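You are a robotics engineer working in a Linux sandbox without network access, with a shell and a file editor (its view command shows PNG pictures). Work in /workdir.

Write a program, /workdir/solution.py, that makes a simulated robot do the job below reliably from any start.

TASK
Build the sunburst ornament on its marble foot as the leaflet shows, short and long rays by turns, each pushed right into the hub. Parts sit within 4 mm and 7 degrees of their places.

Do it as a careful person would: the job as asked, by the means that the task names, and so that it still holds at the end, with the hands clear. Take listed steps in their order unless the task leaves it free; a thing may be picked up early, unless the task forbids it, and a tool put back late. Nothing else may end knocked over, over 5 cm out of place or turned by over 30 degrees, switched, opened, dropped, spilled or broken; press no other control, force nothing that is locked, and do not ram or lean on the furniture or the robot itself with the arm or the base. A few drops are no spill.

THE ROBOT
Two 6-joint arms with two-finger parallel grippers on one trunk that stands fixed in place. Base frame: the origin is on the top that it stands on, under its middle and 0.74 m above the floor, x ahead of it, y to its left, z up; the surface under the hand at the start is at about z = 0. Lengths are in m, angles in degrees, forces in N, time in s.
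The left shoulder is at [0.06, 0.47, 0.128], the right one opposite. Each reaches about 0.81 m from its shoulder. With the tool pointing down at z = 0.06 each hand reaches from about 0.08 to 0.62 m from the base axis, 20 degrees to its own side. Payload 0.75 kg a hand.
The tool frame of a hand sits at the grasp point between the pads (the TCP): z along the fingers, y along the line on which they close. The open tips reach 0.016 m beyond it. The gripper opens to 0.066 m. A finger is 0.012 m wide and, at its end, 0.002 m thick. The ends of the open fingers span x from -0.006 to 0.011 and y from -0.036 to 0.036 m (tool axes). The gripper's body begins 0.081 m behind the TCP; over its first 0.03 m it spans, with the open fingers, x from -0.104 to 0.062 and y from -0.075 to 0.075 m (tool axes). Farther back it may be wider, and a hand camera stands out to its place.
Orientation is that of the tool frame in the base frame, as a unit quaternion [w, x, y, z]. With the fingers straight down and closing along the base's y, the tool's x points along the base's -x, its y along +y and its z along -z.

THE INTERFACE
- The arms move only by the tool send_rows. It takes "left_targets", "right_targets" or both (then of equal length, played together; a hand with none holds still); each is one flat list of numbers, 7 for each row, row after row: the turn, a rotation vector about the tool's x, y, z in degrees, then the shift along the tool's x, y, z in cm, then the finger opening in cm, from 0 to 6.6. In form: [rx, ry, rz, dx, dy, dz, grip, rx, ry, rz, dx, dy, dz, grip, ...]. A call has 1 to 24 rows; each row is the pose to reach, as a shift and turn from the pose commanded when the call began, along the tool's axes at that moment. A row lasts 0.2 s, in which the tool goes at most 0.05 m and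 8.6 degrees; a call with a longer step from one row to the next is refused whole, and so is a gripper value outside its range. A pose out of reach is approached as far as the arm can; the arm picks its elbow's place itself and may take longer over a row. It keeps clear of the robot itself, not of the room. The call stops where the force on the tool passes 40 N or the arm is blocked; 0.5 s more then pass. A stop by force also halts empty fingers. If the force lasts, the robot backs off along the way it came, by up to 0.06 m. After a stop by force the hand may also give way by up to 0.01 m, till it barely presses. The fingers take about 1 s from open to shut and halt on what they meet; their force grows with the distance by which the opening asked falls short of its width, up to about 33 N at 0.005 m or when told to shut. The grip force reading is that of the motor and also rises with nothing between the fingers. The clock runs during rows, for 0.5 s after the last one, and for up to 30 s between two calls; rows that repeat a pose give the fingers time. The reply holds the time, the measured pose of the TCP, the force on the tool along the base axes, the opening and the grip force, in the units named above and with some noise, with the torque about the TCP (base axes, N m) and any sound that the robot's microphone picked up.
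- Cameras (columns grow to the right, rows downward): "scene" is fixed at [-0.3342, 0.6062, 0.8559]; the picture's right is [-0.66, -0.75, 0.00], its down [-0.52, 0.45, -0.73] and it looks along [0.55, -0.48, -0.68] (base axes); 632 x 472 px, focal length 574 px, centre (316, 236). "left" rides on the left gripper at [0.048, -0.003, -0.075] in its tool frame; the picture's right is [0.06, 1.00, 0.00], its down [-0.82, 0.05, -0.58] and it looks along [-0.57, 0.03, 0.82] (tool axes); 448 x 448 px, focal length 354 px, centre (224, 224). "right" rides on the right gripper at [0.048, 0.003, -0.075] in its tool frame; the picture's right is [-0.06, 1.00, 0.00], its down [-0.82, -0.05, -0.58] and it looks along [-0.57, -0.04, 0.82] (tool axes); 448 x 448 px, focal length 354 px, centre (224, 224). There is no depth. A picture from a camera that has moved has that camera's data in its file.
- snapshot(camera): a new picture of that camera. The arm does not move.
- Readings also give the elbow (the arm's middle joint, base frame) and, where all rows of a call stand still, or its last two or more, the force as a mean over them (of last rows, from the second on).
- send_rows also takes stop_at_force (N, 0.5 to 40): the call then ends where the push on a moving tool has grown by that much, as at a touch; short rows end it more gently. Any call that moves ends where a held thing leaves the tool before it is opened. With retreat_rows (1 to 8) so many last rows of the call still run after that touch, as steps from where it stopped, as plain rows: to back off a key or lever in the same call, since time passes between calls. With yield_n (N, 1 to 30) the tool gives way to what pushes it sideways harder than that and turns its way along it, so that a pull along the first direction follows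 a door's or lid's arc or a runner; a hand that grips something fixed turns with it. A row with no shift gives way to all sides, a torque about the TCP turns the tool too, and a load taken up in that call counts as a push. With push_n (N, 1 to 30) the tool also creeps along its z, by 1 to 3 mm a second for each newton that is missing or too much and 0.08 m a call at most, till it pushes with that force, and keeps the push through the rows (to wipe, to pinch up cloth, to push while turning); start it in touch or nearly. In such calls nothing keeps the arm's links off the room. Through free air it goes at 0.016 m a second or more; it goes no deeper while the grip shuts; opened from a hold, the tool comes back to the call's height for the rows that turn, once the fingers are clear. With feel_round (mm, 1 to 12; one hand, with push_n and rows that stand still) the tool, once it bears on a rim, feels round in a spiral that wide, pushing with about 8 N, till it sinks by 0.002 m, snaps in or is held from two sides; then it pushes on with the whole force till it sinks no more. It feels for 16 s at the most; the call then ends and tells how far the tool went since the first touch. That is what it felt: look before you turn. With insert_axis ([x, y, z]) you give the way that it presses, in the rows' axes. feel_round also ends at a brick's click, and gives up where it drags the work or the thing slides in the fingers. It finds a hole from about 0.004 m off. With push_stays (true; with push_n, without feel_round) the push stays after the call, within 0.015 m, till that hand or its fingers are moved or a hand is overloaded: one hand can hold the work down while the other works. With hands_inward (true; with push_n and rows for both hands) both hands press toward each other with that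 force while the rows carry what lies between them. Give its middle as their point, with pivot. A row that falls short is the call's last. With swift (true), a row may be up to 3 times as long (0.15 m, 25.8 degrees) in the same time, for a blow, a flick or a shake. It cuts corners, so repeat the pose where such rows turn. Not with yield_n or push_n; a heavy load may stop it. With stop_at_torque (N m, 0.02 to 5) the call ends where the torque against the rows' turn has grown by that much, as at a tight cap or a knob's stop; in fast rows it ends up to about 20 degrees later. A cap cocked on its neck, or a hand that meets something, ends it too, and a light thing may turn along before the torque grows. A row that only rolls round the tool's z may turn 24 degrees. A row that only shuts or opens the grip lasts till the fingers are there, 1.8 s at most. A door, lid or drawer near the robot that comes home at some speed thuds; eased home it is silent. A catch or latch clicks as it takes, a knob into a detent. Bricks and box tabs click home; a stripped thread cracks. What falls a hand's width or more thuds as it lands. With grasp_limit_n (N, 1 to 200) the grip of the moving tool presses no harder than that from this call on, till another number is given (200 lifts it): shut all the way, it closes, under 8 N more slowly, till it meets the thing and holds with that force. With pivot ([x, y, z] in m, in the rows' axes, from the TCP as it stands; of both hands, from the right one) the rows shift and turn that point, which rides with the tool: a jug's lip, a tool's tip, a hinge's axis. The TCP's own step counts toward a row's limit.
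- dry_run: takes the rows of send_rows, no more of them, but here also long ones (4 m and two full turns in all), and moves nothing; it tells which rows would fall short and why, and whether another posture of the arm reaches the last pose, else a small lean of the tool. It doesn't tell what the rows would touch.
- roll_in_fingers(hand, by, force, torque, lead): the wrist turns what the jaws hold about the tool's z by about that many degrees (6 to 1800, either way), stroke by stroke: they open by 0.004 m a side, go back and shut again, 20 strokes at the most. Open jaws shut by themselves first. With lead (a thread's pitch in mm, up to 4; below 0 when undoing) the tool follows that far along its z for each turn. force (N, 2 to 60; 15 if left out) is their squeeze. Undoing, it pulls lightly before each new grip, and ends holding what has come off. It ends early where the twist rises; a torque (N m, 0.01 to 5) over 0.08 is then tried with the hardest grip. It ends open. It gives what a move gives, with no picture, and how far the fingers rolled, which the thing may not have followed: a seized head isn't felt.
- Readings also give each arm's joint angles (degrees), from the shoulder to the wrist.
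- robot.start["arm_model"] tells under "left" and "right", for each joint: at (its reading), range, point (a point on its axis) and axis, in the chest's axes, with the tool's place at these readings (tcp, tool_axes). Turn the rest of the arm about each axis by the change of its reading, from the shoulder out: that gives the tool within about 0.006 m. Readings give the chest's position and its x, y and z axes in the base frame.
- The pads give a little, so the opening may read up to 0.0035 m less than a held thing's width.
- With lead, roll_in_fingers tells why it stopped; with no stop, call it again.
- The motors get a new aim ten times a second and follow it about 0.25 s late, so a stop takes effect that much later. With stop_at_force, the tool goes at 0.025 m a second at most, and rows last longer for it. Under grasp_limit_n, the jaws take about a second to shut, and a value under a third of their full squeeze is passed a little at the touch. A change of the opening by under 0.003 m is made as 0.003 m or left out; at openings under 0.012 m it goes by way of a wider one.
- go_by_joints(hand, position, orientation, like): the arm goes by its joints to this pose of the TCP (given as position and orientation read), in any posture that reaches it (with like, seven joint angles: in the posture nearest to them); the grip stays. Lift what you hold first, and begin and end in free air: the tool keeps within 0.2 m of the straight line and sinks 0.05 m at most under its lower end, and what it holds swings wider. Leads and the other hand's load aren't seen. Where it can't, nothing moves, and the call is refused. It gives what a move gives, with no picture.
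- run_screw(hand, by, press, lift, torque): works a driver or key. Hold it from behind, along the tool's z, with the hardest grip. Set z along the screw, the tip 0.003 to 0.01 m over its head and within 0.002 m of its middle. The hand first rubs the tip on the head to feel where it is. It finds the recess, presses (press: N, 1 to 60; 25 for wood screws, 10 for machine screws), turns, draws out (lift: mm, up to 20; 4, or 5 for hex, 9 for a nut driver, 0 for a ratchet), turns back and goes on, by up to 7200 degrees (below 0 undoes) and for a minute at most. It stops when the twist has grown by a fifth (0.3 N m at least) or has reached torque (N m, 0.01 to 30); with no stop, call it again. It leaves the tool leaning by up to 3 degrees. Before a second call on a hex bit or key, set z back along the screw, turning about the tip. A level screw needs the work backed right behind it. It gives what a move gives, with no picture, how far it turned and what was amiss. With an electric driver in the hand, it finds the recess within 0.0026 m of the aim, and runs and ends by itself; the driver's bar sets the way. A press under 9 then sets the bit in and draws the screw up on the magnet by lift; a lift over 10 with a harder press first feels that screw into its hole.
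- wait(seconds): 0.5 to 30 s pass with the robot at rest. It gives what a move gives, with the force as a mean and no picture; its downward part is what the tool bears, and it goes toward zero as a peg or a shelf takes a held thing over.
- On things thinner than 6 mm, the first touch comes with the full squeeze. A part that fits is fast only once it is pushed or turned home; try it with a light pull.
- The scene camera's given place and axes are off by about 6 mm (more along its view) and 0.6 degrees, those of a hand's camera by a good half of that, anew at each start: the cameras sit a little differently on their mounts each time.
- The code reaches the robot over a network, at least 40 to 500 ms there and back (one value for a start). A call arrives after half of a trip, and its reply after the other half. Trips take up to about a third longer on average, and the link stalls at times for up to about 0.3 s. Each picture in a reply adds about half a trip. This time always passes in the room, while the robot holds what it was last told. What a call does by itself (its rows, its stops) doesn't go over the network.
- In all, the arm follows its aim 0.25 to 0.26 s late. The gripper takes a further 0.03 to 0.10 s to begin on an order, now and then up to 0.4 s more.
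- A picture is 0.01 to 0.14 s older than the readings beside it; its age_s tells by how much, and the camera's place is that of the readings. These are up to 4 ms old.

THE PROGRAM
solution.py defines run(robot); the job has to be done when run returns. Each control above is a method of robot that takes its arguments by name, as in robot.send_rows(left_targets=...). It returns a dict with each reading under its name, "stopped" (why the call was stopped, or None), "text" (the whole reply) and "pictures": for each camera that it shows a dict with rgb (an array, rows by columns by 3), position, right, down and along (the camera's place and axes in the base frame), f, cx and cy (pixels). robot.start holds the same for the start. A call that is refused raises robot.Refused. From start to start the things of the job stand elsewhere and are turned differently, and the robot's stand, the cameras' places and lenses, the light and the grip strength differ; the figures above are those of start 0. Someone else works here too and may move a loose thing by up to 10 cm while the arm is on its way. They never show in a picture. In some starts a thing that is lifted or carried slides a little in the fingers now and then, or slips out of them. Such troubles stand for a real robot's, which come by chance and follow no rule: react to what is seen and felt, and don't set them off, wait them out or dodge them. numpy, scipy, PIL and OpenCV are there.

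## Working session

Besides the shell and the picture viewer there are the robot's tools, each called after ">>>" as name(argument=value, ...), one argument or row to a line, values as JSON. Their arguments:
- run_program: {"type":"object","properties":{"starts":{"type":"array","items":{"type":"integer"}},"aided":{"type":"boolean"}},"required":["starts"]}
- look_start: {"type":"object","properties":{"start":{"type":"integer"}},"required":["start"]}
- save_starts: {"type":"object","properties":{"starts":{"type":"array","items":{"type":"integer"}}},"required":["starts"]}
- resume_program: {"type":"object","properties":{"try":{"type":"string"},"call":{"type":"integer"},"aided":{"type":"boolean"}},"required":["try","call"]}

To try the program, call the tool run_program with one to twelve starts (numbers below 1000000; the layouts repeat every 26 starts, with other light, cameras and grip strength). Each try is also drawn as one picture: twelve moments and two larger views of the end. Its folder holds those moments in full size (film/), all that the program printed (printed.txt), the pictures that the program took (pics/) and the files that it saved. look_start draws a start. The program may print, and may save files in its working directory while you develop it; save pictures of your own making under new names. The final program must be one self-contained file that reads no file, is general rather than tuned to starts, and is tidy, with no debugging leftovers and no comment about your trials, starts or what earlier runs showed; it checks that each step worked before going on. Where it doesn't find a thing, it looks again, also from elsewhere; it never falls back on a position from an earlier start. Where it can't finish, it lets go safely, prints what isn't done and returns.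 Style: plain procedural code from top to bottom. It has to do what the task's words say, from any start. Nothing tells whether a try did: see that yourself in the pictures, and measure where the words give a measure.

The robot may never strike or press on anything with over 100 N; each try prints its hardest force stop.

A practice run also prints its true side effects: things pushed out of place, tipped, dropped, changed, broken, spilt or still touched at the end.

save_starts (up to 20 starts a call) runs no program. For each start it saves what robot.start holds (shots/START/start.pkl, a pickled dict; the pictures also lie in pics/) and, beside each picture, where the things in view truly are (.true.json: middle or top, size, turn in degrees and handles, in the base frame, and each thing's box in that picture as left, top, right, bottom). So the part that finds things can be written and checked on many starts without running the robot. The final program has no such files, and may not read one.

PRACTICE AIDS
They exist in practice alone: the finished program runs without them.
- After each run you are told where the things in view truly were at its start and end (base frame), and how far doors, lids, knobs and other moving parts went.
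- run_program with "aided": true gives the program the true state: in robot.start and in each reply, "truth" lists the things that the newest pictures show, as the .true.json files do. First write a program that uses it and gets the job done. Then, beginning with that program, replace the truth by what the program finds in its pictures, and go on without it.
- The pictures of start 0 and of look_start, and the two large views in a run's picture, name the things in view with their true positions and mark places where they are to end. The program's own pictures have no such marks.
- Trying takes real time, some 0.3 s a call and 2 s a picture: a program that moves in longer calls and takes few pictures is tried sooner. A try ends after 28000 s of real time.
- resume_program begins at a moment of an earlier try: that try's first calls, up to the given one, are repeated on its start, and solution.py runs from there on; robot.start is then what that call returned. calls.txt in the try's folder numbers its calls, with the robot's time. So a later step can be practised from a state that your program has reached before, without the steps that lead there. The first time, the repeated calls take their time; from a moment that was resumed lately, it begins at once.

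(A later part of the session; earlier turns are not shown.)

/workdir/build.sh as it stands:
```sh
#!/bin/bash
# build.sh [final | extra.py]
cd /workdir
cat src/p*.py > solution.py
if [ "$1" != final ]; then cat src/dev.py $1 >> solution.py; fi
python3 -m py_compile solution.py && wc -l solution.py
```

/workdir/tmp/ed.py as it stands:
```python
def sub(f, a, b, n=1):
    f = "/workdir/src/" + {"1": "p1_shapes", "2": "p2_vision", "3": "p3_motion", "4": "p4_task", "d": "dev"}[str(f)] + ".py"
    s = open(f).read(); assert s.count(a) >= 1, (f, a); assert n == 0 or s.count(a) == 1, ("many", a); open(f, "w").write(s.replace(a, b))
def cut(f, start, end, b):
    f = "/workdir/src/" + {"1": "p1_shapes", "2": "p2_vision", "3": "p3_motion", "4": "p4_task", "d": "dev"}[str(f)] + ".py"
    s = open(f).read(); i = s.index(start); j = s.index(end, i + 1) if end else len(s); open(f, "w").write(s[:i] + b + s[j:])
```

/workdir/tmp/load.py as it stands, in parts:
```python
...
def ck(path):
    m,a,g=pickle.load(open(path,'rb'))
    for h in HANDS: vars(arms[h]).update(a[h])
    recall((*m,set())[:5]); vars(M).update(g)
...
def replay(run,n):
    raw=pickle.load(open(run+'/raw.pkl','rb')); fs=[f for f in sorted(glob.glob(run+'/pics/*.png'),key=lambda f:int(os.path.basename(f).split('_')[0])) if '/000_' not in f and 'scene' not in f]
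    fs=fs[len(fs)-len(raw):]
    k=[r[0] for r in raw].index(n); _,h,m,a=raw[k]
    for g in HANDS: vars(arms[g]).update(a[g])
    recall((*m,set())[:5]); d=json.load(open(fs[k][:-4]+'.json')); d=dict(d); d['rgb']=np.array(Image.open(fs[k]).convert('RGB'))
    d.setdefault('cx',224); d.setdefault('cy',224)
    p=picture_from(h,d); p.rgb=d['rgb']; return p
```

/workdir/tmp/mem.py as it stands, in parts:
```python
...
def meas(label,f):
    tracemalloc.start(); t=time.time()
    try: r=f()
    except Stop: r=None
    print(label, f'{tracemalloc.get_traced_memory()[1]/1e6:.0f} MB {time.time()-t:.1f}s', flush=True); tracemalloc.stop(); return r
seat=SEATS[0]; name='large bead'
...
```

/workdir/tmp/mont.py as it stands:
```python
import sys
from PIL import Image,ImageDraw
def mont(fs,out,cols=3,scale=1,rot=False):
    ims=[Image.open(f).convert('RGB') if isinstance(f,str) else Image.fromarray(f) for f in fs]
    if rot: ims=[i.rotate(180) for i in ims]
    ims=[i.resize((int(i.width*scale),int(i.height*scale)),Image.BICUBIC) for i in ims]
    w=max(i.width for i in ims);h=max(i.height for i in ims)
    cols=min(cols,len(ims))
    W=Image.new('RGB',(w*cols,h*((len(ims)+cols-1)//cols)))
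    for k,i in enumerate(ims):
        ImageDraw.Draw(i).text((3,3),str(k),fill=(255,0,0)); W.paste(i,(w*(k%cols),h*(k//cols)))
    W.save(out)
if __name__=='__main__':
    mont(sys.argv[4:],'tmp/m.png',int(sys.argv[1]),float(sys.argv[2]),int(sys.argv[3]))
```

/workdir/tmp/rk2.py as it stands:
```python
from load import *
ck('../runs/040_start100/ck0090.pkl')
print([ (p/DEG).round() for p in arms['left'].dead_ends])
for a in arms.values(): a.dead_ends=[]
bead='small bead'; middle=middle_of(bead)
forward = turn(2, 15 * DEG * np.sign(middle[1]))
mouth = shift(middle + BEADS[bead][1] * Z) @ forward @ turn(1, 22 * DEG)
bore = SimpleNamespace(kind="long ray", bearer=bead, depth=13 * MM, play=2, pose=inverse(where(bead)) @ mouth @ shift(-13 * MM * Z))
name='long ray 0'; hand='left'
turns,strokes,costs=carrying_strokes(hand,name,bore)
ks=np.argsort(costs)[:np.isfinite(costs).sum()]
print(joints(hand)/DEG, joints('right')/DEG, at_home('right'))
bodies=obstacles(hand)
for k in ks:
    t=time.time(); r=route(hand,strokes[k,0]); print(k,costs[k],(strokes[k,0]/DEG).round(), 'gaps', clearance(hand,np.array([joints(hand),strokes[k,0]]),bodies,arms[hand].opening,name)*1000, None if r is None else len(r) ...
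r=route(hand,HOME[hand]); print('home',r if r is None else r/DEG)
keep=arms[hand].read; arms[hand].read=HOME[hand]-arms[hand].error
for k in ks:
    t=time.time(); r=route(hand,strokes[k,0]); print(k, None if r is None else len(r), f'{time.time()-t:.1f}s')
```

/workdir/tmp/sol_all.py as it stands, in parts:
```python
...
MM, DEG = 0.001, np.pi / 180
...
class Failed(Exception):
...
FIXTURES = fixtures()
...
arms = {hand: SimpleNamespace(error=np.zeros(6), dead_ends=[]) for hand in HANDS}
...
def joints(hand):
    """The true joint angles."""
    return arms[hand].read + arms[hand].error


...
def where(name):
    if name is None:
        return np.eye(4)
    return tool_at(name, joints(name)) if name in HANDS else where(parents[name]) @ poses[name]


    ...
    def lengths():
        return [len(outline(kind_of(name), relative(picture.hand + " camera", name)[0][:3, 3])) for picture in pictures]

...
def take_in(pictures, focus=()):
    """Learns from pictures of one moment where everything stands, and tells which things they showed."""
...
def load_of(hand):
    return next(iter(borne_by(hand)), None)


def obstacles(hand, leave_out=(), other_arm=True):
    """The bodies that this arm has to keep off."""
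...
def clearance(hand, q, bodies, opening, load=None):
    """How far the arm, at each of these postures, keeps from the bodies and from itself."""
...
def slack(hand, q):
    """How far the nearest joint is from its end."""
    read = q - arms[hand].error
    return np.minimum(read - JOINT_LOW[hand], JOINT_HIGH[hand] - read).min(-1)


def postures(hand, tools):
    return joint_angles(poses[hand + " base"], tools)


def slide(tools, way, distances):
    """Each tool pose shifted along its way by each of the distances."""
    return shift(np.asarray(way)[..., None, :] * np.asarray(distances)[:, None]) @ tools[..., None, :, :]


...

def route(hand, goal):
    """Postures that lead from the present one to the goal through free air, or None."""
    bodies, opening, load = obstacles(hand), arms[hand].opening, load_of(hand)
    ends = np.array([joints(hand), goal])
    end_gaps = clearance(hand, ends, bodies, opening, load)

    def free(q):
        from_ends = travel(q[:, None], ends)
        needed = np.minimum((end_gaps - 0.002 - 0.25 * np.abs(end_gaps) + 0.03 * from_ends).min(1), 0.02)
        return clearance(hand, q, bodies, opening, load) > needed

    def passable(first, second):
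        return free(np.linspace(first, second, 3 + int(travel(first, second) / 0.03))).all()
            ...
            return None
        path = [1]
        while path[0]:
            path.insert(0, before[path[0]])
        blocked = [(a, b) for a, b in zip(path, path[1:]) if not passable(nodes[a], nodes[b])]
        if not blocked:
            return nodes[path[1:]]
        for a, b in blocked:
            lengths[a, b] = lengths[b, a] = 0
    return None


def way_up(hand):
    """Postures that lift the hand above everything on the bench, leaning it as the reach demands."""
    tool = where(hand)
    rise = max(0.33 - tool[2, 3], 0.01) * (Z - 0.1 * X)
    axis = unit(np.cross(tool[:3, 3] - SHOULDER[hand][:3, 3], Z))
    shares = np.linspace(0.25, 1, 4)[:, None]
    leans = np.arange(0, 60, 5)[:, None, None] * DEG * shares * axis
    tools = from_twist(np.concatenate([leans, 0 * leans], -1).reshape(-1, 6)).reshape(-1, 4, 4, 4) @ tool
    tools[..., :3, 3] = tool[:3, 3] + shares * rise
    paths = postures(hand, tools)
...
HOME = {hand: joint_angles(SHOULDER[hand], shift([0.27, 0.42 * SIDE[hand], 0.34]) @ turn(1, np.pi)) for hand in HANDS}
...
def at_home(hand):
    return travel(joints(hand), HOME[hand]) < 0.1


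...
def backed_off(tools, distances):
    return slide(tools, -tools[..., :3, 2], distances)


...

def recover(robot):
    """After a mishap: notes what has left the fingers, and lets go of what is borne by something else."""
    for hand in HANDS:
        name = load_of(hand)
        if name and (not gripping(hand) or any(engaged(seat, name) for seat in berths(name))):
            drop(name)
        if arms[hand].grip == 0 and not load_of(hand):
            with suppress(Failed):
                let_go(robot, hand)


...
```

```bash
cd /workdir/tmp; python3 - <<'E'
from ed import *
sub(3,'''def route(hand, goal):
    """Postures that lead from the present one to the goal through free air, or None."""
    bodies, opening, load = obstacles(hand), arms[hand].opening, load_of(hand)
    ends = np.array([joints(hand), goal])
''','''def path_between(hand, start, goal):
    """Postures that lead from the start to the goal through free air, or None."""
    bodies, opening, load = obstacles(hand), arms[hand].opening, load_of(hand)
    ends = np.array([start, goal])
''')
sub(3,'''            lengths[a, b] = lengths[b, a] = 0
    return None

''','''            lengths[a, b] = lengths[b, a] = 0
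    return None


def route(hand, goal):
    """The same from the present posture, if need be by way of the arm's home."""
    path = path_between(hand, joints(hand), goal)
    if path is None and not at_home(hand):
        legs = [path_between(hand, joints(hand), HOME[hand]), path_between(hand, HOME[hand], goal)]
        return None if any(leg is None for leg in legs) else np.vstack(legs)
    return path

''')
E
python3 rk2.py; cd ..; for r in 84 80 94; do echo == $r; grep -v "\] pic" runs/040_start$r/dev.txt | grep -B5 -A3 -E "TROUBLE" | cut -c1-230 | head -60; done
```

```text
[array([ -69.,    8.,  146., -114.,   76.,  144.]), array([-67.,  28., 112., -76., 103., 147.])]
[-75.811  45.866  56.818 -70.962  55.601  90.604] [ 13.54  -23.076  90.169  -0.315 112.371  13.483] True
40 1.3814368881072918 [ -69.    8.  146. -114.   76.  144.] gaps [11.801 18.255] 3 2.8s
41 1.4525296810719555 [ -71.    5.  149. -121.   72.  144.] gaps [11.801 18.255] 3 3.8s
32 1.744993662722591 [-67.  28. 112. -76. 103. 147.] gaps [11.801 14.189] 2 4.3s
home [[-13.392 -22.996  91.022   0.    111.974 -13.392]]
40 1 0.0s
41 1 0.0s
32 1 0.0s
== 84
[100 t187 r403] PICK hub left skew 0
[101 t195 r409] grip left 34 -> 33.8 mm 0.0 N
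[102 t195 r412] dry: left hand would fall short: row 15 (row 15: the arm would meet the robot's body; short by 0.013 m and 0.0 degrees; another posture of the arm reaches the last pose)
[105 t207 r429] go approach left [ 12.  -7. 156. -58.  79. -29.] cost 5.5 best 5.2 of 176
[107 t211 r443] REPLY None ["left hand out of reach, approached as far as the arm can: row 5 (row 5: the arm would meet the robot's body; short by 0.004 m and 0.0 degrees)"]
[108 t212 r445] TROUBLE Failed('the left arm stopped: out of reach') lost set()
[108 t212 r445] CHECKPOINT recovered
[108 t212 r449] PICK hub left skew 0
[109 t222 r514] TROUBLE Failed('the left arm finds no way there') lost set()
[109 t222 r514] CHECKPOINT recovered
[109 t222 r517] PICK hub left skew 0
[109 t222 r581] TROUBLE Failed('the left arm finds no way there') lost set()
[109 t222 r581] CHECKPOINT recovered
[109 t222 r583] PICK hub left skew 0
[109 t222 r656] TROUBLE Failed('the left arm finds no way there') lost set()
[109 t222 r656] CHECKPOINT recovered
[109 t222 r672] PICK hub left skew -16
[112 t257 r707] grip left 66 -> 66.0 mm 0.2 N
== 80
[294 t730 r1746] creep 2 calls; miss [1.1  0.06 0.58] rot [-0.14  0.13 -0.01]
[296 t733 r1750] grip right 0 -> 11.5 mm 21.0 N
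[297 t735 r1753] grip left 33 -> 32.8 mm 0.0 N
[300 t737 r1770]   in hand pad [ 0.04  0.63 62.85] lean -19 roll 0 w 11.5
[300 t737 r1770] INSERT short ray 1 right
[300 t737 r1770] TROUBLE Failed('the right arm finds no way there') lost set()
[300 t737 r1770] CHECKPOINT recovered
[300 t737 r1770] PASS short ray 1 right
[302 t751 r1796] go hold_out right [ 44.  12. 112.  94.  62. -59.] cost 10.2 best 10.2 of 50
== 94
[333 t920 r2591] creep 4 calls; miss [ 1.12 -0.55 -0.35] rot [0.08 0.25 0.15]
[335 t920 r2596]    seen  [ 0.95  0.84 25.87] tilt 1.7 +-0.88
[336 t925 r2600]    mouth [-0.65  0.04 24.6 ] (entry 22) tilt 0.1 +-0.87 F [-5.4, 9.7, -0.5] off [ 0.04 -0.11  0.03 -0.06  0.05  0.01] w 4.6
[336 t925 r2600] creep 1 calls; miss [-0.38  0.58  0.32] rot [-0.04  0.06 -0.05]
[338 t925 r2606]    seen  [-1.19 -1.08 25.12] tilt 2.7 +-1.10
[338 t925 r2606] TROUBLE Failed("the short ray can't be lined up") lost set()
[338 t925 r2606] CHECKPOINT recovered
[338 t925 r2606] INSERT short ray 1 left
[340 t931 r2613]    mouth [-2.87  0.2  42.  ] (entry 22) tilt 0.4 +-1.14 F [8.5, -10.3, -1.8] off [ 0.12 -0.12 -0.1  -0.54  0.28  0.08] w 4.6
```

```bash
cd /workdir/tmp; ls ../runs/040_start84/*.pkl | head -8; cat > rk3.py <<'E'
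from load import *
ck('../runs/040_start84/ck0108.pkl')
hand='left'
print([ (p/DEG).round() for p in arms['left'].dead_ends], joints(hand)/DEG, arms[hand].opening)
bodies=obstacles(hand); q=joints(hand)[None]
print(clearance(hand,q,bodies,arms[hand].opening), clearance(hand,q,[FIXTURES[0]],arms[hand].opening))
for i,b in enumerate(bodies):
    g=clearance(hand,q,[b],arms[hand].opening)
    if g<0.02: print(i,b[1],g)
print(where(hand), where('hub')[:3,3])
t=time.time(); print(route(hand,HOME[hand]), time.time()-t)
s=postures(hand,backed_off(where(hand),np.linspace(0,0.04,9))); print(clearance(hand,s,bodies,arms[hand].opening)*1000, slack(hand,s)/DEG)
s=postures(hand,slide(where(hand),Z,np.linspace(0,0.04,9))); print(clearance(hand,s,bodies,arms[hand].opening)*1000, slack(hand,s)/DEG)
E
python3 rk3.py; cd ..; grep -v "\] pic" runs/040_start84/dev.txt | grep -A22 "skew -16" | cut -c1-200 | head -30; grep -v "\] pic" runs/040_start80/dev.txt | grep -E "PICK|PASS|TROUBLE|in hand|FITTED|ROOM|DRAG|go (approach|engage)" | sed -n 20,60p | cut -c1-160
```

```text
../runs/040_start84/ck0031.pkl
../runs/040_start84/ck0067.pkl
../runs/040_start84/ck0100.pkl
../runs/040_start84/ck0108.pkl
../runs/040_start84/ck0109.pkl
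../runs/040_start84/ck0145.pkl
../runs/040_start84/ck0179.pkl
../runs/040_start84/ck0210.pkl
[array([  4.,  -5., 159., -66.,  73., -26.])] [  3.571  -4.476 158.546 -66.432  73.479 -25.762] 0.0338
[0.006] [0.018]
0 [ 0.     0.    -0.052] [0.018]
15 [0.192 0.288 0.064] [0.006]
[[-0.089 -0.982 -0.164  0.197]
 [-0.418  0.186 -0.889  0.305]
 [ 0.904 -0.011 -0.427  0.078]
 [ 0.     0.     0.     1.   ]] [0.192 0.288 0.063]
None 3.4955480098724365
[6.079 6.117 6.184 6.222 6.26  6.298 6.336 6.374 9.243] [13.604 13.913 14.248 14.609 14.993 15.402 15.834 16.288 16.763]
[6.079 6.059 6.039 6.02  6.03  6.01  5.99  6.135 9.645] [13.604 13.818 14.06  14.328 14.622 14.943 15.288 15.657 16.051]
[109 t222 r672] PICK hub left skew -16
[112 t257 r707] grip left 66 -> 66.0 mm 0.2 N
[112 t257 r707] go approach left [  4.   2. 145. -51.  84. -28.] cost 6.4 best 6.2 of 175
[115 t268 r735] creep 2 calls; miss [ 0.01 -0.53  0.2 ] rot [ 0.07 -0.35  0.41]
[117 t272 r744] grip left 0 -> 17.6 mm 28.1 N
[119 t274 r751]   in hand pad [0.2  0.05 9.53] lean 65 roll -0 w 17.6
[119 t274 r751] INSERT hub left
[121 t280 r758]    mouth [-1.68  0.32 35.86] (entry 20) tilt 0.4 +-0.40 F [-0.7, 10.3, -1.3] off [-0.19 -0.26 -0.32 -0.22 -0.26 -0.07] w 17.6
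[121 t280 r758] go engage left [ -75.   -3.  128. -123.   17.  -50.] cost 3.8 best 3.8 of 1
[123 t285 r764] go move_to_view right [ 46.  30. 100.  77.  95.   0.] cost 3.2 best 3.2 of 75
[125 t285 r804]    seen  [-0.87  1.21 36.33] tilt 0.4 +-0.28
[126 t297 r814]    mouth [-1.89  3.53 20.17] (entry 20) tilt 0.1 +-0.28 F [0.0, -0.3, 6.0] off [-0.47 -0.16 -0.41  1.   -0.29 -1.04] w 17.6
[127 t299 r817]    mouth [-1.75  1.34 19.46] (entry 20) tilt 0.6 +-0.28 F [0.1, -0.2, 1.7] off [-0.04 -0.16 -0.23  0.39  0.32 -0.63] w 17.6
[128 t301 r820]    mouth [-1.41 -1.59 20.04] (entry 20) tilt 0.5 +-0.28 F [-1.6, 0.2, 1.4] off [ 0.3  -0.07 -0.35  0.79  0.14 -1.14] w 17.6
[129 t303 r822]    mouth [-1.16 -0.92 22.07] (entry 20) tilt 0.2 +-0.28 F [-0.7, -0.2, 3.2] off [ 0.06  0.1  -0.16 -0.5   0.09  0.48] w 17.6
[129 t303 r822] creep 4 calls; miss [-1.33  0.93 -0.66] rot [-0.12 -0.23 -0.  ]
[131 t303 r864]    seen  [-0.64 -0.63 21.94] tilt 0.3 +-0.27
[132 t316 r874]    mouth [ 1.16  0.4  24.43] (entry 20) tilt 0.1 +-0.27 F [-0.8, -1.7, 2.3] off [ 0.01 -0.01  0.39 -0.9   0.28  0.86] w 17.6
[133 t318 r876]    mouth [ 1.02 -0.07 22.56] (entry 20) tilt 0.1 +-0.27 F [-0.1, -0.9, 3.4] off [ 0.04 -0.22  0.25 -0.31  0.09  0.37] w 17.6
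[134 t320 r878]    mouth [ 0.09  0.36 23.6 ] (entry 20) tilt 0.1 +-0.27 F [-0.1, -2.2, 2.3] off [ 0.05  0.07  0.05  0.11  0.2  -0.11] w 17.6
[134 t320 r878] creep 3 calls; miss [ 0.58 -0.36 -0.18] rot [0.14 0.   0.05]
[136 t320 r920]    seen  [ 0.1   0.41 23.69] tilt 0.1 +-0.23
[137 t331 r931]    mouth [-0.24 -0.22 14.83] (entry 20) tilt 0.1 +-0.23 F [0.0, -1.9, 3.0] off [ 0.05  0.17 -0.03 -0.07  0.11 -0.01] w 17.6
[172 t399 r952] FITTED short ray 3 1 [-0.02 -0.61  0.14] True hub [  0.38  -0.14 125.96] rot [0.35 0.32 0.26]
[172 t399 r961] PICK short ray 0 left skew 0
[177 t428 r1001] go approach left [-69.  35.  83. -67.  68. -69.] cost 5.9 best 3.7 of 24
[183 t436 r1023]   in hand pad [ 0.71 -1.03 65.18] lean 60 roll -0 w 11.5
[186 t448 r1045] go engage left [-47.   6. 100. -54. 107. -33.] cost 0.3 best 0.3 of 22
[205 t484 r1161] FITTED short ray 0 -1 [0.8  0.3  0.43] True hub [  0.6   -0.34 125.48] rot [ 0.05  0.47 -0.06]
[205 t484 r1171] PICK short ray 2 right skew 0
[208 t499 r1182] go approach right [ 68. -38. 161.  66.  30. -88.] cost 6.5 best 6.5 of 17
[214 t509 r1209]   in hand pad [-0.14  0.19 66.04] lean -53 roll 0 w 11.5
[217 t521 r1226] go engage right [ 54.  21. 106.  81.  84. 157.] cost 0.8 best 0.8 of 22
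[240 t564 r1350] FITTED short ray 2 3 [-0.04  0.19  0.26] True hub [  0.21  -0.19 125.65] rot [-0.09  0.43  0.04]
[240 t564 r1462] ROOM ['short ray 1'] 18 True 109s
[240 t564 r1462] DRAG ray holder right [159.88   6.21  -0.03] turn 0 cost 1.4 open 29 at [ 2.13 32.55 48.32]
[244 t606 r1503] go approach right [  43.   23.  118.   51.   88. -147.] cost 1.9 best 1.9 of 29
[259 t644 r1569] PICK short ray 1 right skew 0
[262 t653 r1579] go approach right [ 68.   0. 111.  -4.  63.  48.] cost 6.0 best 6.0 of 267
[268 t662 r1605]   in hand pad [ 0.03  0.66 64.25] lean -10 roll -0 w 11.5
[268 t662 r1605] PASS short ray 1 right
[275 t688 r1657] go approach left [-50.  -5. 123. -80.  32. -85.] cost 9.3 best 9.3 of 70
[284 t700 r1690]   in hand pad [ 2.22 -5.97 37.29] lean 94 roll 0 w 2.9
[284 t700 r1690] PASS short ray 1 left
[291 t724 r1733] go approach right [ 36.  10.  91.  54.  75. -66.] cost 7.4 best 7.4 of 743
[300 t737 r1770]   in hand pad [ 0.04  0.63 62.85] lean -19 roll 0 w 11.5
[300 t737 r1770] TROUBLE Failed('the right arm finds no way there') lost set()
[300 t737 r1770] PASS short ray 1 right
[306 t757 r1808] go approach left [ -41.   27.   83.  -69.   88. -138.] cost 9.6 best 9.6 of 90
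[315 t770 r1842]   in hand pad [ 1.19 -3.69 36.95] lean 88 roll 1 w 4.7
[318 t782 r1856] go engage left [-50.  16. 104. -39. 110.  32.] cost 3.9 best 3.9 of 7
[338 t815 r1941] FITTED short ray 1 -3 [ 0.1  -0.45  1.42] True hub [  0.6   -0.12 125.37] rot [-0.11  0.69 -0.11]
[338 t815 r1943] DRAG ray holder right [-152.49   -6.34    0.01] turn -3 cost 1.6 open 66 at [ 0.   68.1  26.14]
[341 t832 r1958] go approach right [ 40.  40.  72.  22. 101.  34.] cost 1.9 best 1.9 of 14
[348 t848 r1978] go approach right [ 40.  40.  72.  22. 101.  34.] cost 1.8 best 1.8 of 14
[358 t866 r2021] PICK long ray 2 right skew 0
[362 t880 r2036] go approach right [ 47. -28. 141.  39.  60. -84.] cost 2.0 best 2.0 of 711
[370 t894 r2062]   in hand pad [-3.39 -1.35 90.66] lean -29 roll 1 w 10.1
[372 t899 r2069] go engage right [  63.   -5.  123.   96.   43. -140.] cost 0.6 best 0.6 of 23
[392 t939 r2181] FITTED long ray 2 2 [-0.6  -0.05  0.3 ] True hub [  1.69  -0.38 125.86] rot [-0.07  2.5  -0.05]
[392 t939 r2186] PICK long ray 1 right skew 0
[395 t952 r2199] go approach right [  34.   16.  137.   71.   81. -153.] cost 6.1 best 6.1 of 432
[402 t963 r2219]   in hand pad [-2.72 -2.74 49.38] lean -80 roll 0 w 4.7
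[402 t963 r2219] PASS long ray 1 right
```

```bash
cd /workdir/tmp; python3 - <<'E'
from ed import *
sub(4,'''def recover(robot):
    """After a mishap: notes what has left the fingers, and lets go of what is borne by something else."""
''','''def hemmed_in(hand):
    """Whether a hand is close to something, and would be freer a little farther back."""
    gap = clearance(hand, postures(hand, backed_off(where(hand), [0, 0.04])), obstacles(hand), arms[hand].opening)
    return gap[0] < min(gap[1] - MM, 0.01)


def recover(robot):
    """After a mishap: notes what has left the fingers, lets go of what is borne by something else, and backs off."""
''')
sub(4,'''        if arms[hand].grip == 0 and not load_of(hand):
''','''        if not load_of(hand) and (arms[hand].grip == 0 or hemmed_in(hand)):
''')
E
cat > mem2.py <<'E'
from load import *
import tracemalloc, resource
ck('../runs/040_start84/ck0108.pkl'); print(hemmed_in('left'), hemmed_in('right'))
run='../runs/040_start100'
def meas(label,f):
    tracemalloc.start(); t=time.time()
    r=f()
    print(label, f'{tracemalloc.get_traced_memory()[1]/1e6:.0f} MB {time.time()-t:.1f}s', flush=True); tracemalloc.stop(); return r
raw=pickle.load(open(run+'/raw.pkl','rb')); print([r[0] for r in raw][:10])
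for r in raw[:7]:
    p=replay(run,r[0]); meas('take_in',lambda:take_in([p]))
print('rss', resource.getrusage(0).ru_maxrss/1e3)
E
python3 mem2.py
```

```text
True False
[9, 12, 17, 20, 24, 27, 31, 37, 39, 42]
take_in 62 MB 10.5s
take_in 63 MB 9.2s
take_in 32 MB 3.0s
take_in 32 MB 2.9s
take_in 7 MB 2.6s
take_in 9 MB 1.4s
take_in 9 MB 1.4s
rss 205.62
```

```bash
cd /workdir; sed -n 1,400p src/p2_vision.py
```

```text
# ---------------------------------------------------------------- what is known
# Every frame has a pose in its parent's axes (the bench, a hand or another thing) and six rows
# in one shared covariance. The rows of a hand are the errors of its six joint readings.

STANDING = ["foot", *BLOCKS, "leaflet", *BEADS]
THINGS = [*STANDING, *SLOTS]
PARTS = [*BEADS, "hub", *RAY_LENGTH]
FRAMES = [*HANDS, "left base", "right base", "left camera", "right camera", *THINGS]
ROWS = {name: slice(6 * k, 6 * k + 6) for k, name in enumerate(FRAMES)}
covariance = np.zeros((6 * len(FRAMES), 6 * len(FRAMES)))
poses, parents = {}, {}
lost = set()  # things that are not where they were last seen
upset = set()  # beads that may have tipped over, and the hub if it may have swung far in the fingers
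origins = {}  # where holders stood before they were dragged
arms = {hand: SimpleNamespace(error=np.zeros(6), dead_ends=[]) for hand in HANDS}


def spread(tilt, yaw, across, along):
    """A covariance from degrees about x and y, about z, and millimetres across and along z."""
    return np.diag(np.array([tilt * DEG, tilt * DEG, yaw * DEG, across * MM, across * MM, along * MM]) ** 2)


def doubt_afresh(name, block):
    covariance[ROWS[name]] = covariance[:, ROWS[name]] = 0
    covariance[ROWS[name], ROWS[name]] = block


def doubt_more(name, block):
    covariance[ROWS[name], ROWS[name]] += block


def note(name, parent, pose, block):
    poses[name], parents[name] = pose, parent
    doubt_afresh(name, block)


def forget_errors(hand):
    arms[hand].error = np.zeros(6)
    note(hand + " base", None, SHOULDER[hand], 0)
    note(hand + " camera", hand, CAMERA[hand], 0)


def doubt_arms():
    for hand in HANDS:
        doubt_afresh(hand, np.diag(np.array([0.8, 0.8, 0.8, 2.2, 2.2, 2.2]) * DEG) ** 2)
        doubt_afresh(hand + " base", spread(0.25, 0.25, 3, 1.5))
        doubt_afresh(hand + " camera", spread(0.35, 0.35, 1.2, 3))


def stance():
    return {hand: (arm.read, arm.opening) for hand, arm in arms.items()}


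def assume(readings):
    for hand, arm in arms.items():
        arm.read, arm.opening = readings[hand]


def joints(hand):
    """The true joint angles."""
    return arms[hand].read + arms[hand].error


def tool_at(hand, q):
    return link_poses(poses[hand + " base"], q)[6]


def where(name):
    if name is None:
        return np.eye(4)
    return tool_at(name, joints(name)) if name in HANDS else where(parents[name]) @ poses[name]


def middle_of(name):
    return carry(where(name), SOLIDS[kind_of(name)][0][1][None])[0]


def leverage(name):
    """How a frame moves, in its own axes, with each row of the covariance."""
    if name is None:
        return np.zeros((6, len(covariance)))
    parent = name + " base" if name in HANDS else parents[name]
    rows = adjoint(inverse(where(name)) @ where(parent)) @ leverage(parent)
    rows[:, ROWS[name]] += joint_twists(where(parent), joints(name)) if name in HANDS else np.eye(6)
    return rows


def relative(name, other):
    """The pose of one frame in the axes of another, and its leverage."""
    pose = inverse(where(other)) @ where(name)
    return pose, leverage(name) - adjoint(inverse(pose)) @ leverage(other)


def hand_over(name, parent):
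    """Lets a thing ride with another parent from now on."""
    pose, rows = relative(name, parent)
    change = np.eye(len(covariance))
    change[ROWS[name]] = rows
    covariance[:] = change @ covariance @ change.T
    poses[name], parents[name] = pose, parent


def reframe(name, symmetry):
    """Gives a thing other axes, in which it looks the same."""
    change = np.eye(len(covariance))
    change[ROWS[name], ROWS[name]] = adjoint(inverse(symmetry))
    covariance[:] = change @ covariance @ change.T
    poses[name] = poses[name] @ symmetry


def learn(rows, misfit, noise):
    """A Kalman update with a measurement that is linear in the rows."""
    gain = np.linalg.solve(rows @ covariance @ rows.T + noise, rows @ covariance).T
    keep = np.eye(len(covariance)) - gain @ rows
    covariance[:] = keep @ covariance @ keep.T + gain @ noise @ gain.T
    step = gain @ misfit
    for hand in HANDS:
        arms[hand].error = arms[hand].error + step[ROWS[hand]]
    for name in poses:
        poses[name] = poses[name] @ from_twist(step[ROWS[name]])


def found_things():
    return [name for name in THINGS if name in poses]


def bearers(name):
    """A thing and, in turn, the things that bear it."""
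    return [name] + bearers(parents.get(name)) if name in THINGS else []


def borne_by(parent):
    return [name for name in found_things() if parents[name] == parent]


def missing(name):
    return name not in poses or not lost.isdisjoint(bearers(name))


def place_of(seat):
    return where(seat.bearer) @ seat.pose


def offset_from(seat, name):
    """How a part lies to a seat: where its mouth is (seat axes), its tilt, and the doubt across."""
    pose, rows = relative(name, seat.bearer)
    pose, mouth = inverse(seat.pose) @ pose, mouth_of(seat.kind)
    across = (pose[:3, :3] @ adjoint(shift(-mouth))[3:] @ rows)[:2]
    doubt = np.sqrt(np.linalg.eigvalsh(across @ covariance @ across.T).max())
    return carry(pose, mouth[None])[0] - mouth, np.arccos(min(pose[2, 2], 1)), doubt


def engaged(seat, name):
    offset, tilt, _ = offset_from(seat, name)
    return np.linalg.norm(offset[:2]) < 4 * MM and -6 * MM < offset[2] < seat.depth - 3 * MM and tilt < 10 * DEG


def occupant(seat):
    """The part that has been left in a seat."""
    return next((name for name in borne_by(seat.bearer) if kind_of(name) == seat.kind
                 and np.linalg.norm(offset_from(seat, name)[0][:2]) < 6 * MM), None)


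def berths(name):
    """The empty seats and slots that a part can slide into."""
    return [seat for seat in [*SEATS, *SLOTS.values()]
            if seat.kind == kind_of(name) and not missing(seat.bearer) and occupant(seat) is None]


def thing_bodies(names):
    return [placed(where(name), body) for name in names for body in SOLIDS[kind_of(name)]]


def finger_bodies(tool, opening):
    return [placed(tool, solid(finger_points(opening, side))) for side in (-1, 1)]


def hand_bodies(tool, opening):
    return [placed(tool, body) for body in HAND_BODIES] + finger_bodies(tool, opening)


def arm_bodies(hand, q=None):
    frames = link_poses(poses[hand + " base"], joints(hand) if q is None else q)
    links = [rod(*carry(frames[k], np.array([start, end])), radius) for k, start, end, radius in LINKS]
    return links + hand_bodies(frames[6], arms[hand].opening)


def in_the_way(hand, names):
    """The bodies that may hide these things from a hand's camera, but for that hand's fingers."""
    others = [name for name in THINGS if name not in names and not missing(name)]
    return FIXTURES[1:] + arm_bodies(OTHER[hand]) + thing_bodies(others)


def hiding(hand, names):
    return in_the_way(hand, names) + finger_bodies(where(hand), arms[hand].opening)


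# ---------------------------------------------------------------- seeing

def hidden(eye, points, bodies, margin):
    """Which points lie behind or in one of the bodies, these grown by the margin."""
    out = np.zeros(len(points), bool)
    middle = points.mean(0)
    size, sight_line = np.linalg.norm(points - middle, axis=1).max() + abs(margin), middle - eye
    for planes, centre, extent in bodies:
        share = min(max((centre - eye) @ sight_line / (sight_line @ sight_line), 0), 1)
        if np.linalg.norm(centre - eye - share * sight_line) > extent + size:
            continue
        at_eye = planes[:, :3] @ eye + planes[:, 3] - margin
        at_point = points @ planes[:, :3].T + planes[:, 3] - margin
        crossing = at_eye / (at_eye - at_point + 1e-12)
        enters = np.where(at_eye > 0, np.where(at_point < 0, crossing, 2), 0).max(1)
        leaves = np.where((at_eye <= 0) & (at_point > 0), crossing, 1).min(1)
        out |= enters < leaves
    return out


def pixels(picture, points):
    return points[..., :2] / np.maximum(points[..., 2:], 1e-3) * picture.focal + picture.centre


def in_frame(picture, spots, border):
    return (np.abs(spots - picture.centre) < picture.centre - border).all(-1)


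def showing(picture, kind, pose, camera, bodies):
    """The outline rows that show of a thing at this pose in the camera's axes, and their share."""
    eye = inverse(pose)[:3, 3]
    rows = outline(kind, eye)
    rows[:, 6] *= np.linalg.norm(np.cross(rows[:, 3:6], unit(rows[:, :3] - eye)), axis=1) + 0.01
    points = carry(pose, rows[:, :3])
    seen = in_frame(picture, pixels(picture, points), 6) & ~hidden(camera[:3, 3], carry(camera, points), bodies, MM)
    if len(SOLIDS[kind]) > 1:
        seen &= ~hidden(eye, rows[:, :3], SOLIDS[kind], -0.4 * MM)
    return rows[seen], rows[seen, 6].sum() / rows[:, 6].sum()


def edge_geometry(picture, pose, rows):
    """Pixels of outline rows, their normals, and how far a twist of the thing moves them that way."""
    points, directions = carry(pose, rows[:, :3]), rows[:, 3:6] @ pose[:3, :3].T
    spots = pixels(picture, points)
    normals = unit(pixels(picture, points + 1e-4 * directions) - spots)[:, ::-1] * [1, -1]
    inward = -(normals * points[:, :2]).sum(1) / points[:, 2]
    pull = np.column_stack([normals, inward]) * picture.focal / points[:, 2:] @ pose[:3, :3]
    return spots, normals, np.hstack([np.cross(rows[:, :3], pull), pull])


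def edge_strengths(picture, spots, normals, reach):
    """Along each normal, every half pixel: how clearly (0 to 1) an edge runs across it."""
    steps = np.arange(-2 * reach - 1, 2 * reach + 2) / 2
    grid = (spots[:, None] + steps[:, None] * normals[:, None]).astype(np.float32)
    aside = (normals[:, None, ::-1] * [1, -1]).astype(np.float32)
    lines = [cv2.remap(picture.smooth, grid + k * aside, None, cv2.INTER_LINEAR, borderMode=cv2.BORDER_REPLICATE)
             for k in (-1.2, 0, 1.2)]
    mean = sum(lines) / 3
    across = np.linalg.norm(mean[:, 2:] - mean[:, :-2], axis=2)
    along = np.linalg.norm(lines[2] - lines[0], axis=2)[:, 1:-1] / 2.4
    clear = across ** 2 / (across ** 2 + picture.grain ** 2 + 2 * along ** 2)
    peaks = (across[:, 1:-1] >= across[:, :-2]) & (across[:, 1:-1] > across[:, 2:])
    bend = np.minimum(across[:, :-2] - 2 * across[:, 1:-1] + across[:, 2:], -1e-6)
    places = steps[2:-2] + 0.25 * np.clip((across[:, :-2] - across[:, 2:]) / bend, -2, 2)
    rank = across / (across + 0.3 * cv2.dilate(across, np.ones((1, 13))) + 1e-6) * 1.3
    return places, peaks * (clear * rank)[:, 1:-1]


def best_guesses(picture, pose, rows, prior):
    """A few unlike twists within the prior that put the outline on edges."""
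    spots, normals, moves = edge_geometry(picture, pose, rows)
    sway = np.sqrt(np.einsum("ij,jk,ik->i", moves, prior, moves).mean())
    if sway < 0.6:
        return [np.zeros(6)]
    reach = int(min(3 * sway + 4, 60))
    _, strengths = edge_strengths(picture, spots, normals, reach)
    root = np.linalg.cholesky(prior + 1e-14 * np.eye(6))
    tries = rng.normal(size=(1500, 6))
    for blur in np.geomspace(max(sway / 3, 0.8), 0.8, 4):
        field = cv2.GaussianBlur(strengths.astype(np.float32), (0, 1), 2 * blur) * 5 * blur
        offsets = tries @ (moves @ root).T
        columns = np.clip(np.rint(2 * offsets).astype(int) + 2 * reach - 1, 0, field.shape[1] - 1)
        scores = np.tanh(field)[np.arange(len(rows)), columns] @ rows[:, 6] / rows[:, 6].sum()
        scores -= 0.004 * (tries ** 2).sum(1)
        leaders = []
        while len(leaders) < 6 and scores.max() > -9:
            leaders.append(tries[scores.argmax()])
            scores[np.abs(offsets - offsets[scores.argmax()]).mean(1) < blur] = -9
        local = np.linalg.inv(np.eye(6) + (moves @ root).T @ (moves @ root) / len(rows) / (0.5 * blur) ** 2)
        tries = np.vstack([leaders, *(rng.multivariate_normal(k, local, 200) for k in leaders)])
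    return [root @ k for k in leaders[:3]]


def settle(picture, start, twist, rows, prior):
    """Draws the outline onto the nearest edges: the twist, its weight and the share on edges."""
    stiffness = np.linalg.inv(prior + 1e-14 * np.eye(6))
    for slack in (1.5, 1.0, 0.7, 0.5):
        spots, normals, moves = edge_geometry(picture, start @ from_twist(twist), rows)
        places, strengths = edge_strengths(picture, spots, normals, 4)
        merit = strengths / (1 + (places / slack) ** 2 / 2) ** 2
        pick = np.arange(len(rows)), merit.argmax(1)
        weights = rows[:, 6] * merit[pick]
        worth = weights * min(0.3, 16 / rows[:, 6].sum()) / 0.3 ** 2
        weight = moves.T * worth @ moves
        pull = moves.T * worth @ places[pick]
        measured = weight @ twist + pull
        twist = np.linalg.solve(weight + stiffness, measured)
    return SimpleNamespace(twist=twist, weight=weight, measured=measured,
                           support=weights.sum() / rows[:, 6].sum(), strain=twist @ stiffness @ twist)


def fit(picture, name, prior, restarts=0):
    """The best fit of a thing's outline within the prior; None if too little of it should show."""
    camera, kind = where(picture.hand + " camera"), kind_of(name)
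    start, bodies = inverse(camera) @ where(name), hiding(picture.hand, [name])
    rows, share = showing(picture, kind, start, camera, bodies)
    if len(rows) < 12 or share < 0.2:
        return None
    guesses, fits = best_guesses(picture, start, rows, prior), []
    for centre in rng.multivariate_normal(np.zeros(6), prior, restarts, check_valid="ignore"):
        guesses.append(centre + best_guesses(picture, start @ from_twist(centre), rows, prior / 5)[0])
    for guess in guesses:
        rows, share = showing(picture, kind, start @ from_twist(guess), camera, bodies)
        if len(rows) >= 12:
            fits.append(settle(picture, start, guess, rows, prior))
    return max(fits, key=lambda one: one.support - 0.004 * one.strain, default=None)


def model_noise(picture, name):
    """What no fit gets rid of: the readings' noise, and distance judged from a size."""
    pose, kind = relative(name, picture.hand + " camera")[0], kind_of(name)
    eye = inverse(pose)[:3, 3]
    far, noise = np.linalg.norm(eye), spread(0.6, 0.6, 3, 2) if name == "leaflet" else spread(0.08, 0.08, 0.08, 0.08)
    noise[3:, 3:] += (0.0004 * far) ** 2 * np.eye(3)
    if kind not in RAY_LENGTH:
        depth = eye * (0.1 * MM + 0.15 * far / picture.focal) / SOLIDS[kind][0][2]
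        return noise + np.outer([*0 * Z, *depth], [*0 * Z, *depth])
    # Of a thin ray the picture tells only the plane that it lies in, and the line of sight to one end.
    tip_shows = in_frame(picture, pixels(picture, pose[:3, 3]), 8) and not hidden(
        where(picture.hand + " camera")[:3, 3], where(name)[None, :3, 3], hiding(picture.hand, [name]), 0)[0]
    end = Z * (0 if tip_shows else RAY_LENGTH[kind] - HEAD_LENGTH / 2)
    tilt = 5 * DEG * unit(np.cross(eye, Z))
    unseen = np.array([[*0 * Z, *0.04 * (eye - end)], [*tilt, *np.cross(end, tilt)]])
    return noise + unseen.T @ unseen


def sight(picture, name, restarts=0):
    """Learns a thing's pose from a picture, and tells what share of its outline was found.

    That is 0 if it was missed and None if it can't show.
    """
    rows, noise = relative(name, picture.hand + " camera")[1], model_noise(picture, name)
    best = fit(picture, name, rows @ covariance @ rows.T + noise, restarts)
    if best is None:
        return None
    if best.support < (0.42 if name in STANDING else 0.36) or best.strain > 20:
        return 0
    values, vectors = np.linalg.eigh(best.weight)
    roots = np.sqrt(np.maximum(values, 1e-3))
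    whiten = roots[:, None] * vectors.T
    learn(whiten @ rows, vectors.T @ best.measured / roots, np.eye(6) + whiten @ noise @ whiten.T)
    return best.support


def bore_turns(picture, name):
    """The turns of a bead at which the rims of a flat and of the bore lie best on edges."""
    (radius, half), pose = BEADS[name], relative(name, picture.hand + " camera")[0]
    eye, count = inverse(pose)[:3, 3], 700
    size = radius / np.linalg.norm(eye) * picture.focal
    if size < 15 or not in_frame(picture, pixels(picture, pose[:3, 3]), 0):
        return []
    rims = np.vstack([ring(np.sqrt(radius ** 2 - half ** 2), half, radius / 7), ring(BORE, half, 2 * MM)])
    turns = aimed(np.zeros((count, 3)), unit(rng.normal(size=(count, 3))) + 0.5 * unit(eye), X)
    eyes = eye @ turns[:, :3, :3]
    show = (eyes[:, 2:] > half) | (eyes @ rims[:, :3].T > radius ** 2)
    spots, normals, _ = edge_geometry(picture, pose, np.vstack([moved(each, rims) for each in turns]))
    strengths = edge_strengths(picture, spots, normals, 2 + int(size / 18))[1].max(1).reshape(count, -1)
    scores, best = ((strengths - strengths[show].mean()) * show).sum(1), []
    for _ in range(3):
        best.append(turns[scores.argmax()])
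        scores[turns[:, :3, 2] @ best[-1][:3, 2] > 0.98] = -np.inf
    return best


def play_of(name, slide=1.5):
    """How a thing may shift on what bears it: between the pads, round a pin or in a hole, or on the bench."""
    kind, parent, swing = kind_of(name), parents[name], 1.5 + slide
    if parent is None or parent.endswith("camera"):
        pivot, play = inverse(where(name)) @ shift(middle_of(name)), spread(0.02, swing / 2, slide, 0.05)
    elif parent in HANDS:
        pivot, roll = inverse(poses[name]) @ shift(PAD), swing / 2 if kind in BEADS else 0.7
        play = np.diag(np.array([roll * DEG, swing * DEG, roll * DEG, slide * MM, 0.3 * MM, slide * MM]) ** 2)
    elif kind in BEADS:
        pivot, play = np.eye(4), spread(1.5, 1, 0.5, slide / 2)
    else:
        pivot, play = shift((-0.03 if kind == "hub" else 0.01) * Z), spread(1.5 + swing / 6, swing / 2, 0.25, slide / 2)
    return adjoint(pivot) @ play @ adjoint(pivot).T


def unsettle(name, share=1.0):
    doubt_more(name, share ** 2 * play_of(name))
```

```bash
cd /workdir; cp -r src src_041; ./build.sh final; awk 'length>120' solution.py | wc -l; grep -nE "DEV|pickle|open\(|truth|print\(" solution.py; python3 -m pyflakes solution.py 2>/dev/null | head
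```

```text
2306 solution.py
0
2244:        print(trouble)
2306:    print("Not fitted: " + ", ".join(undone) if undone else "The ornament is built.")
```

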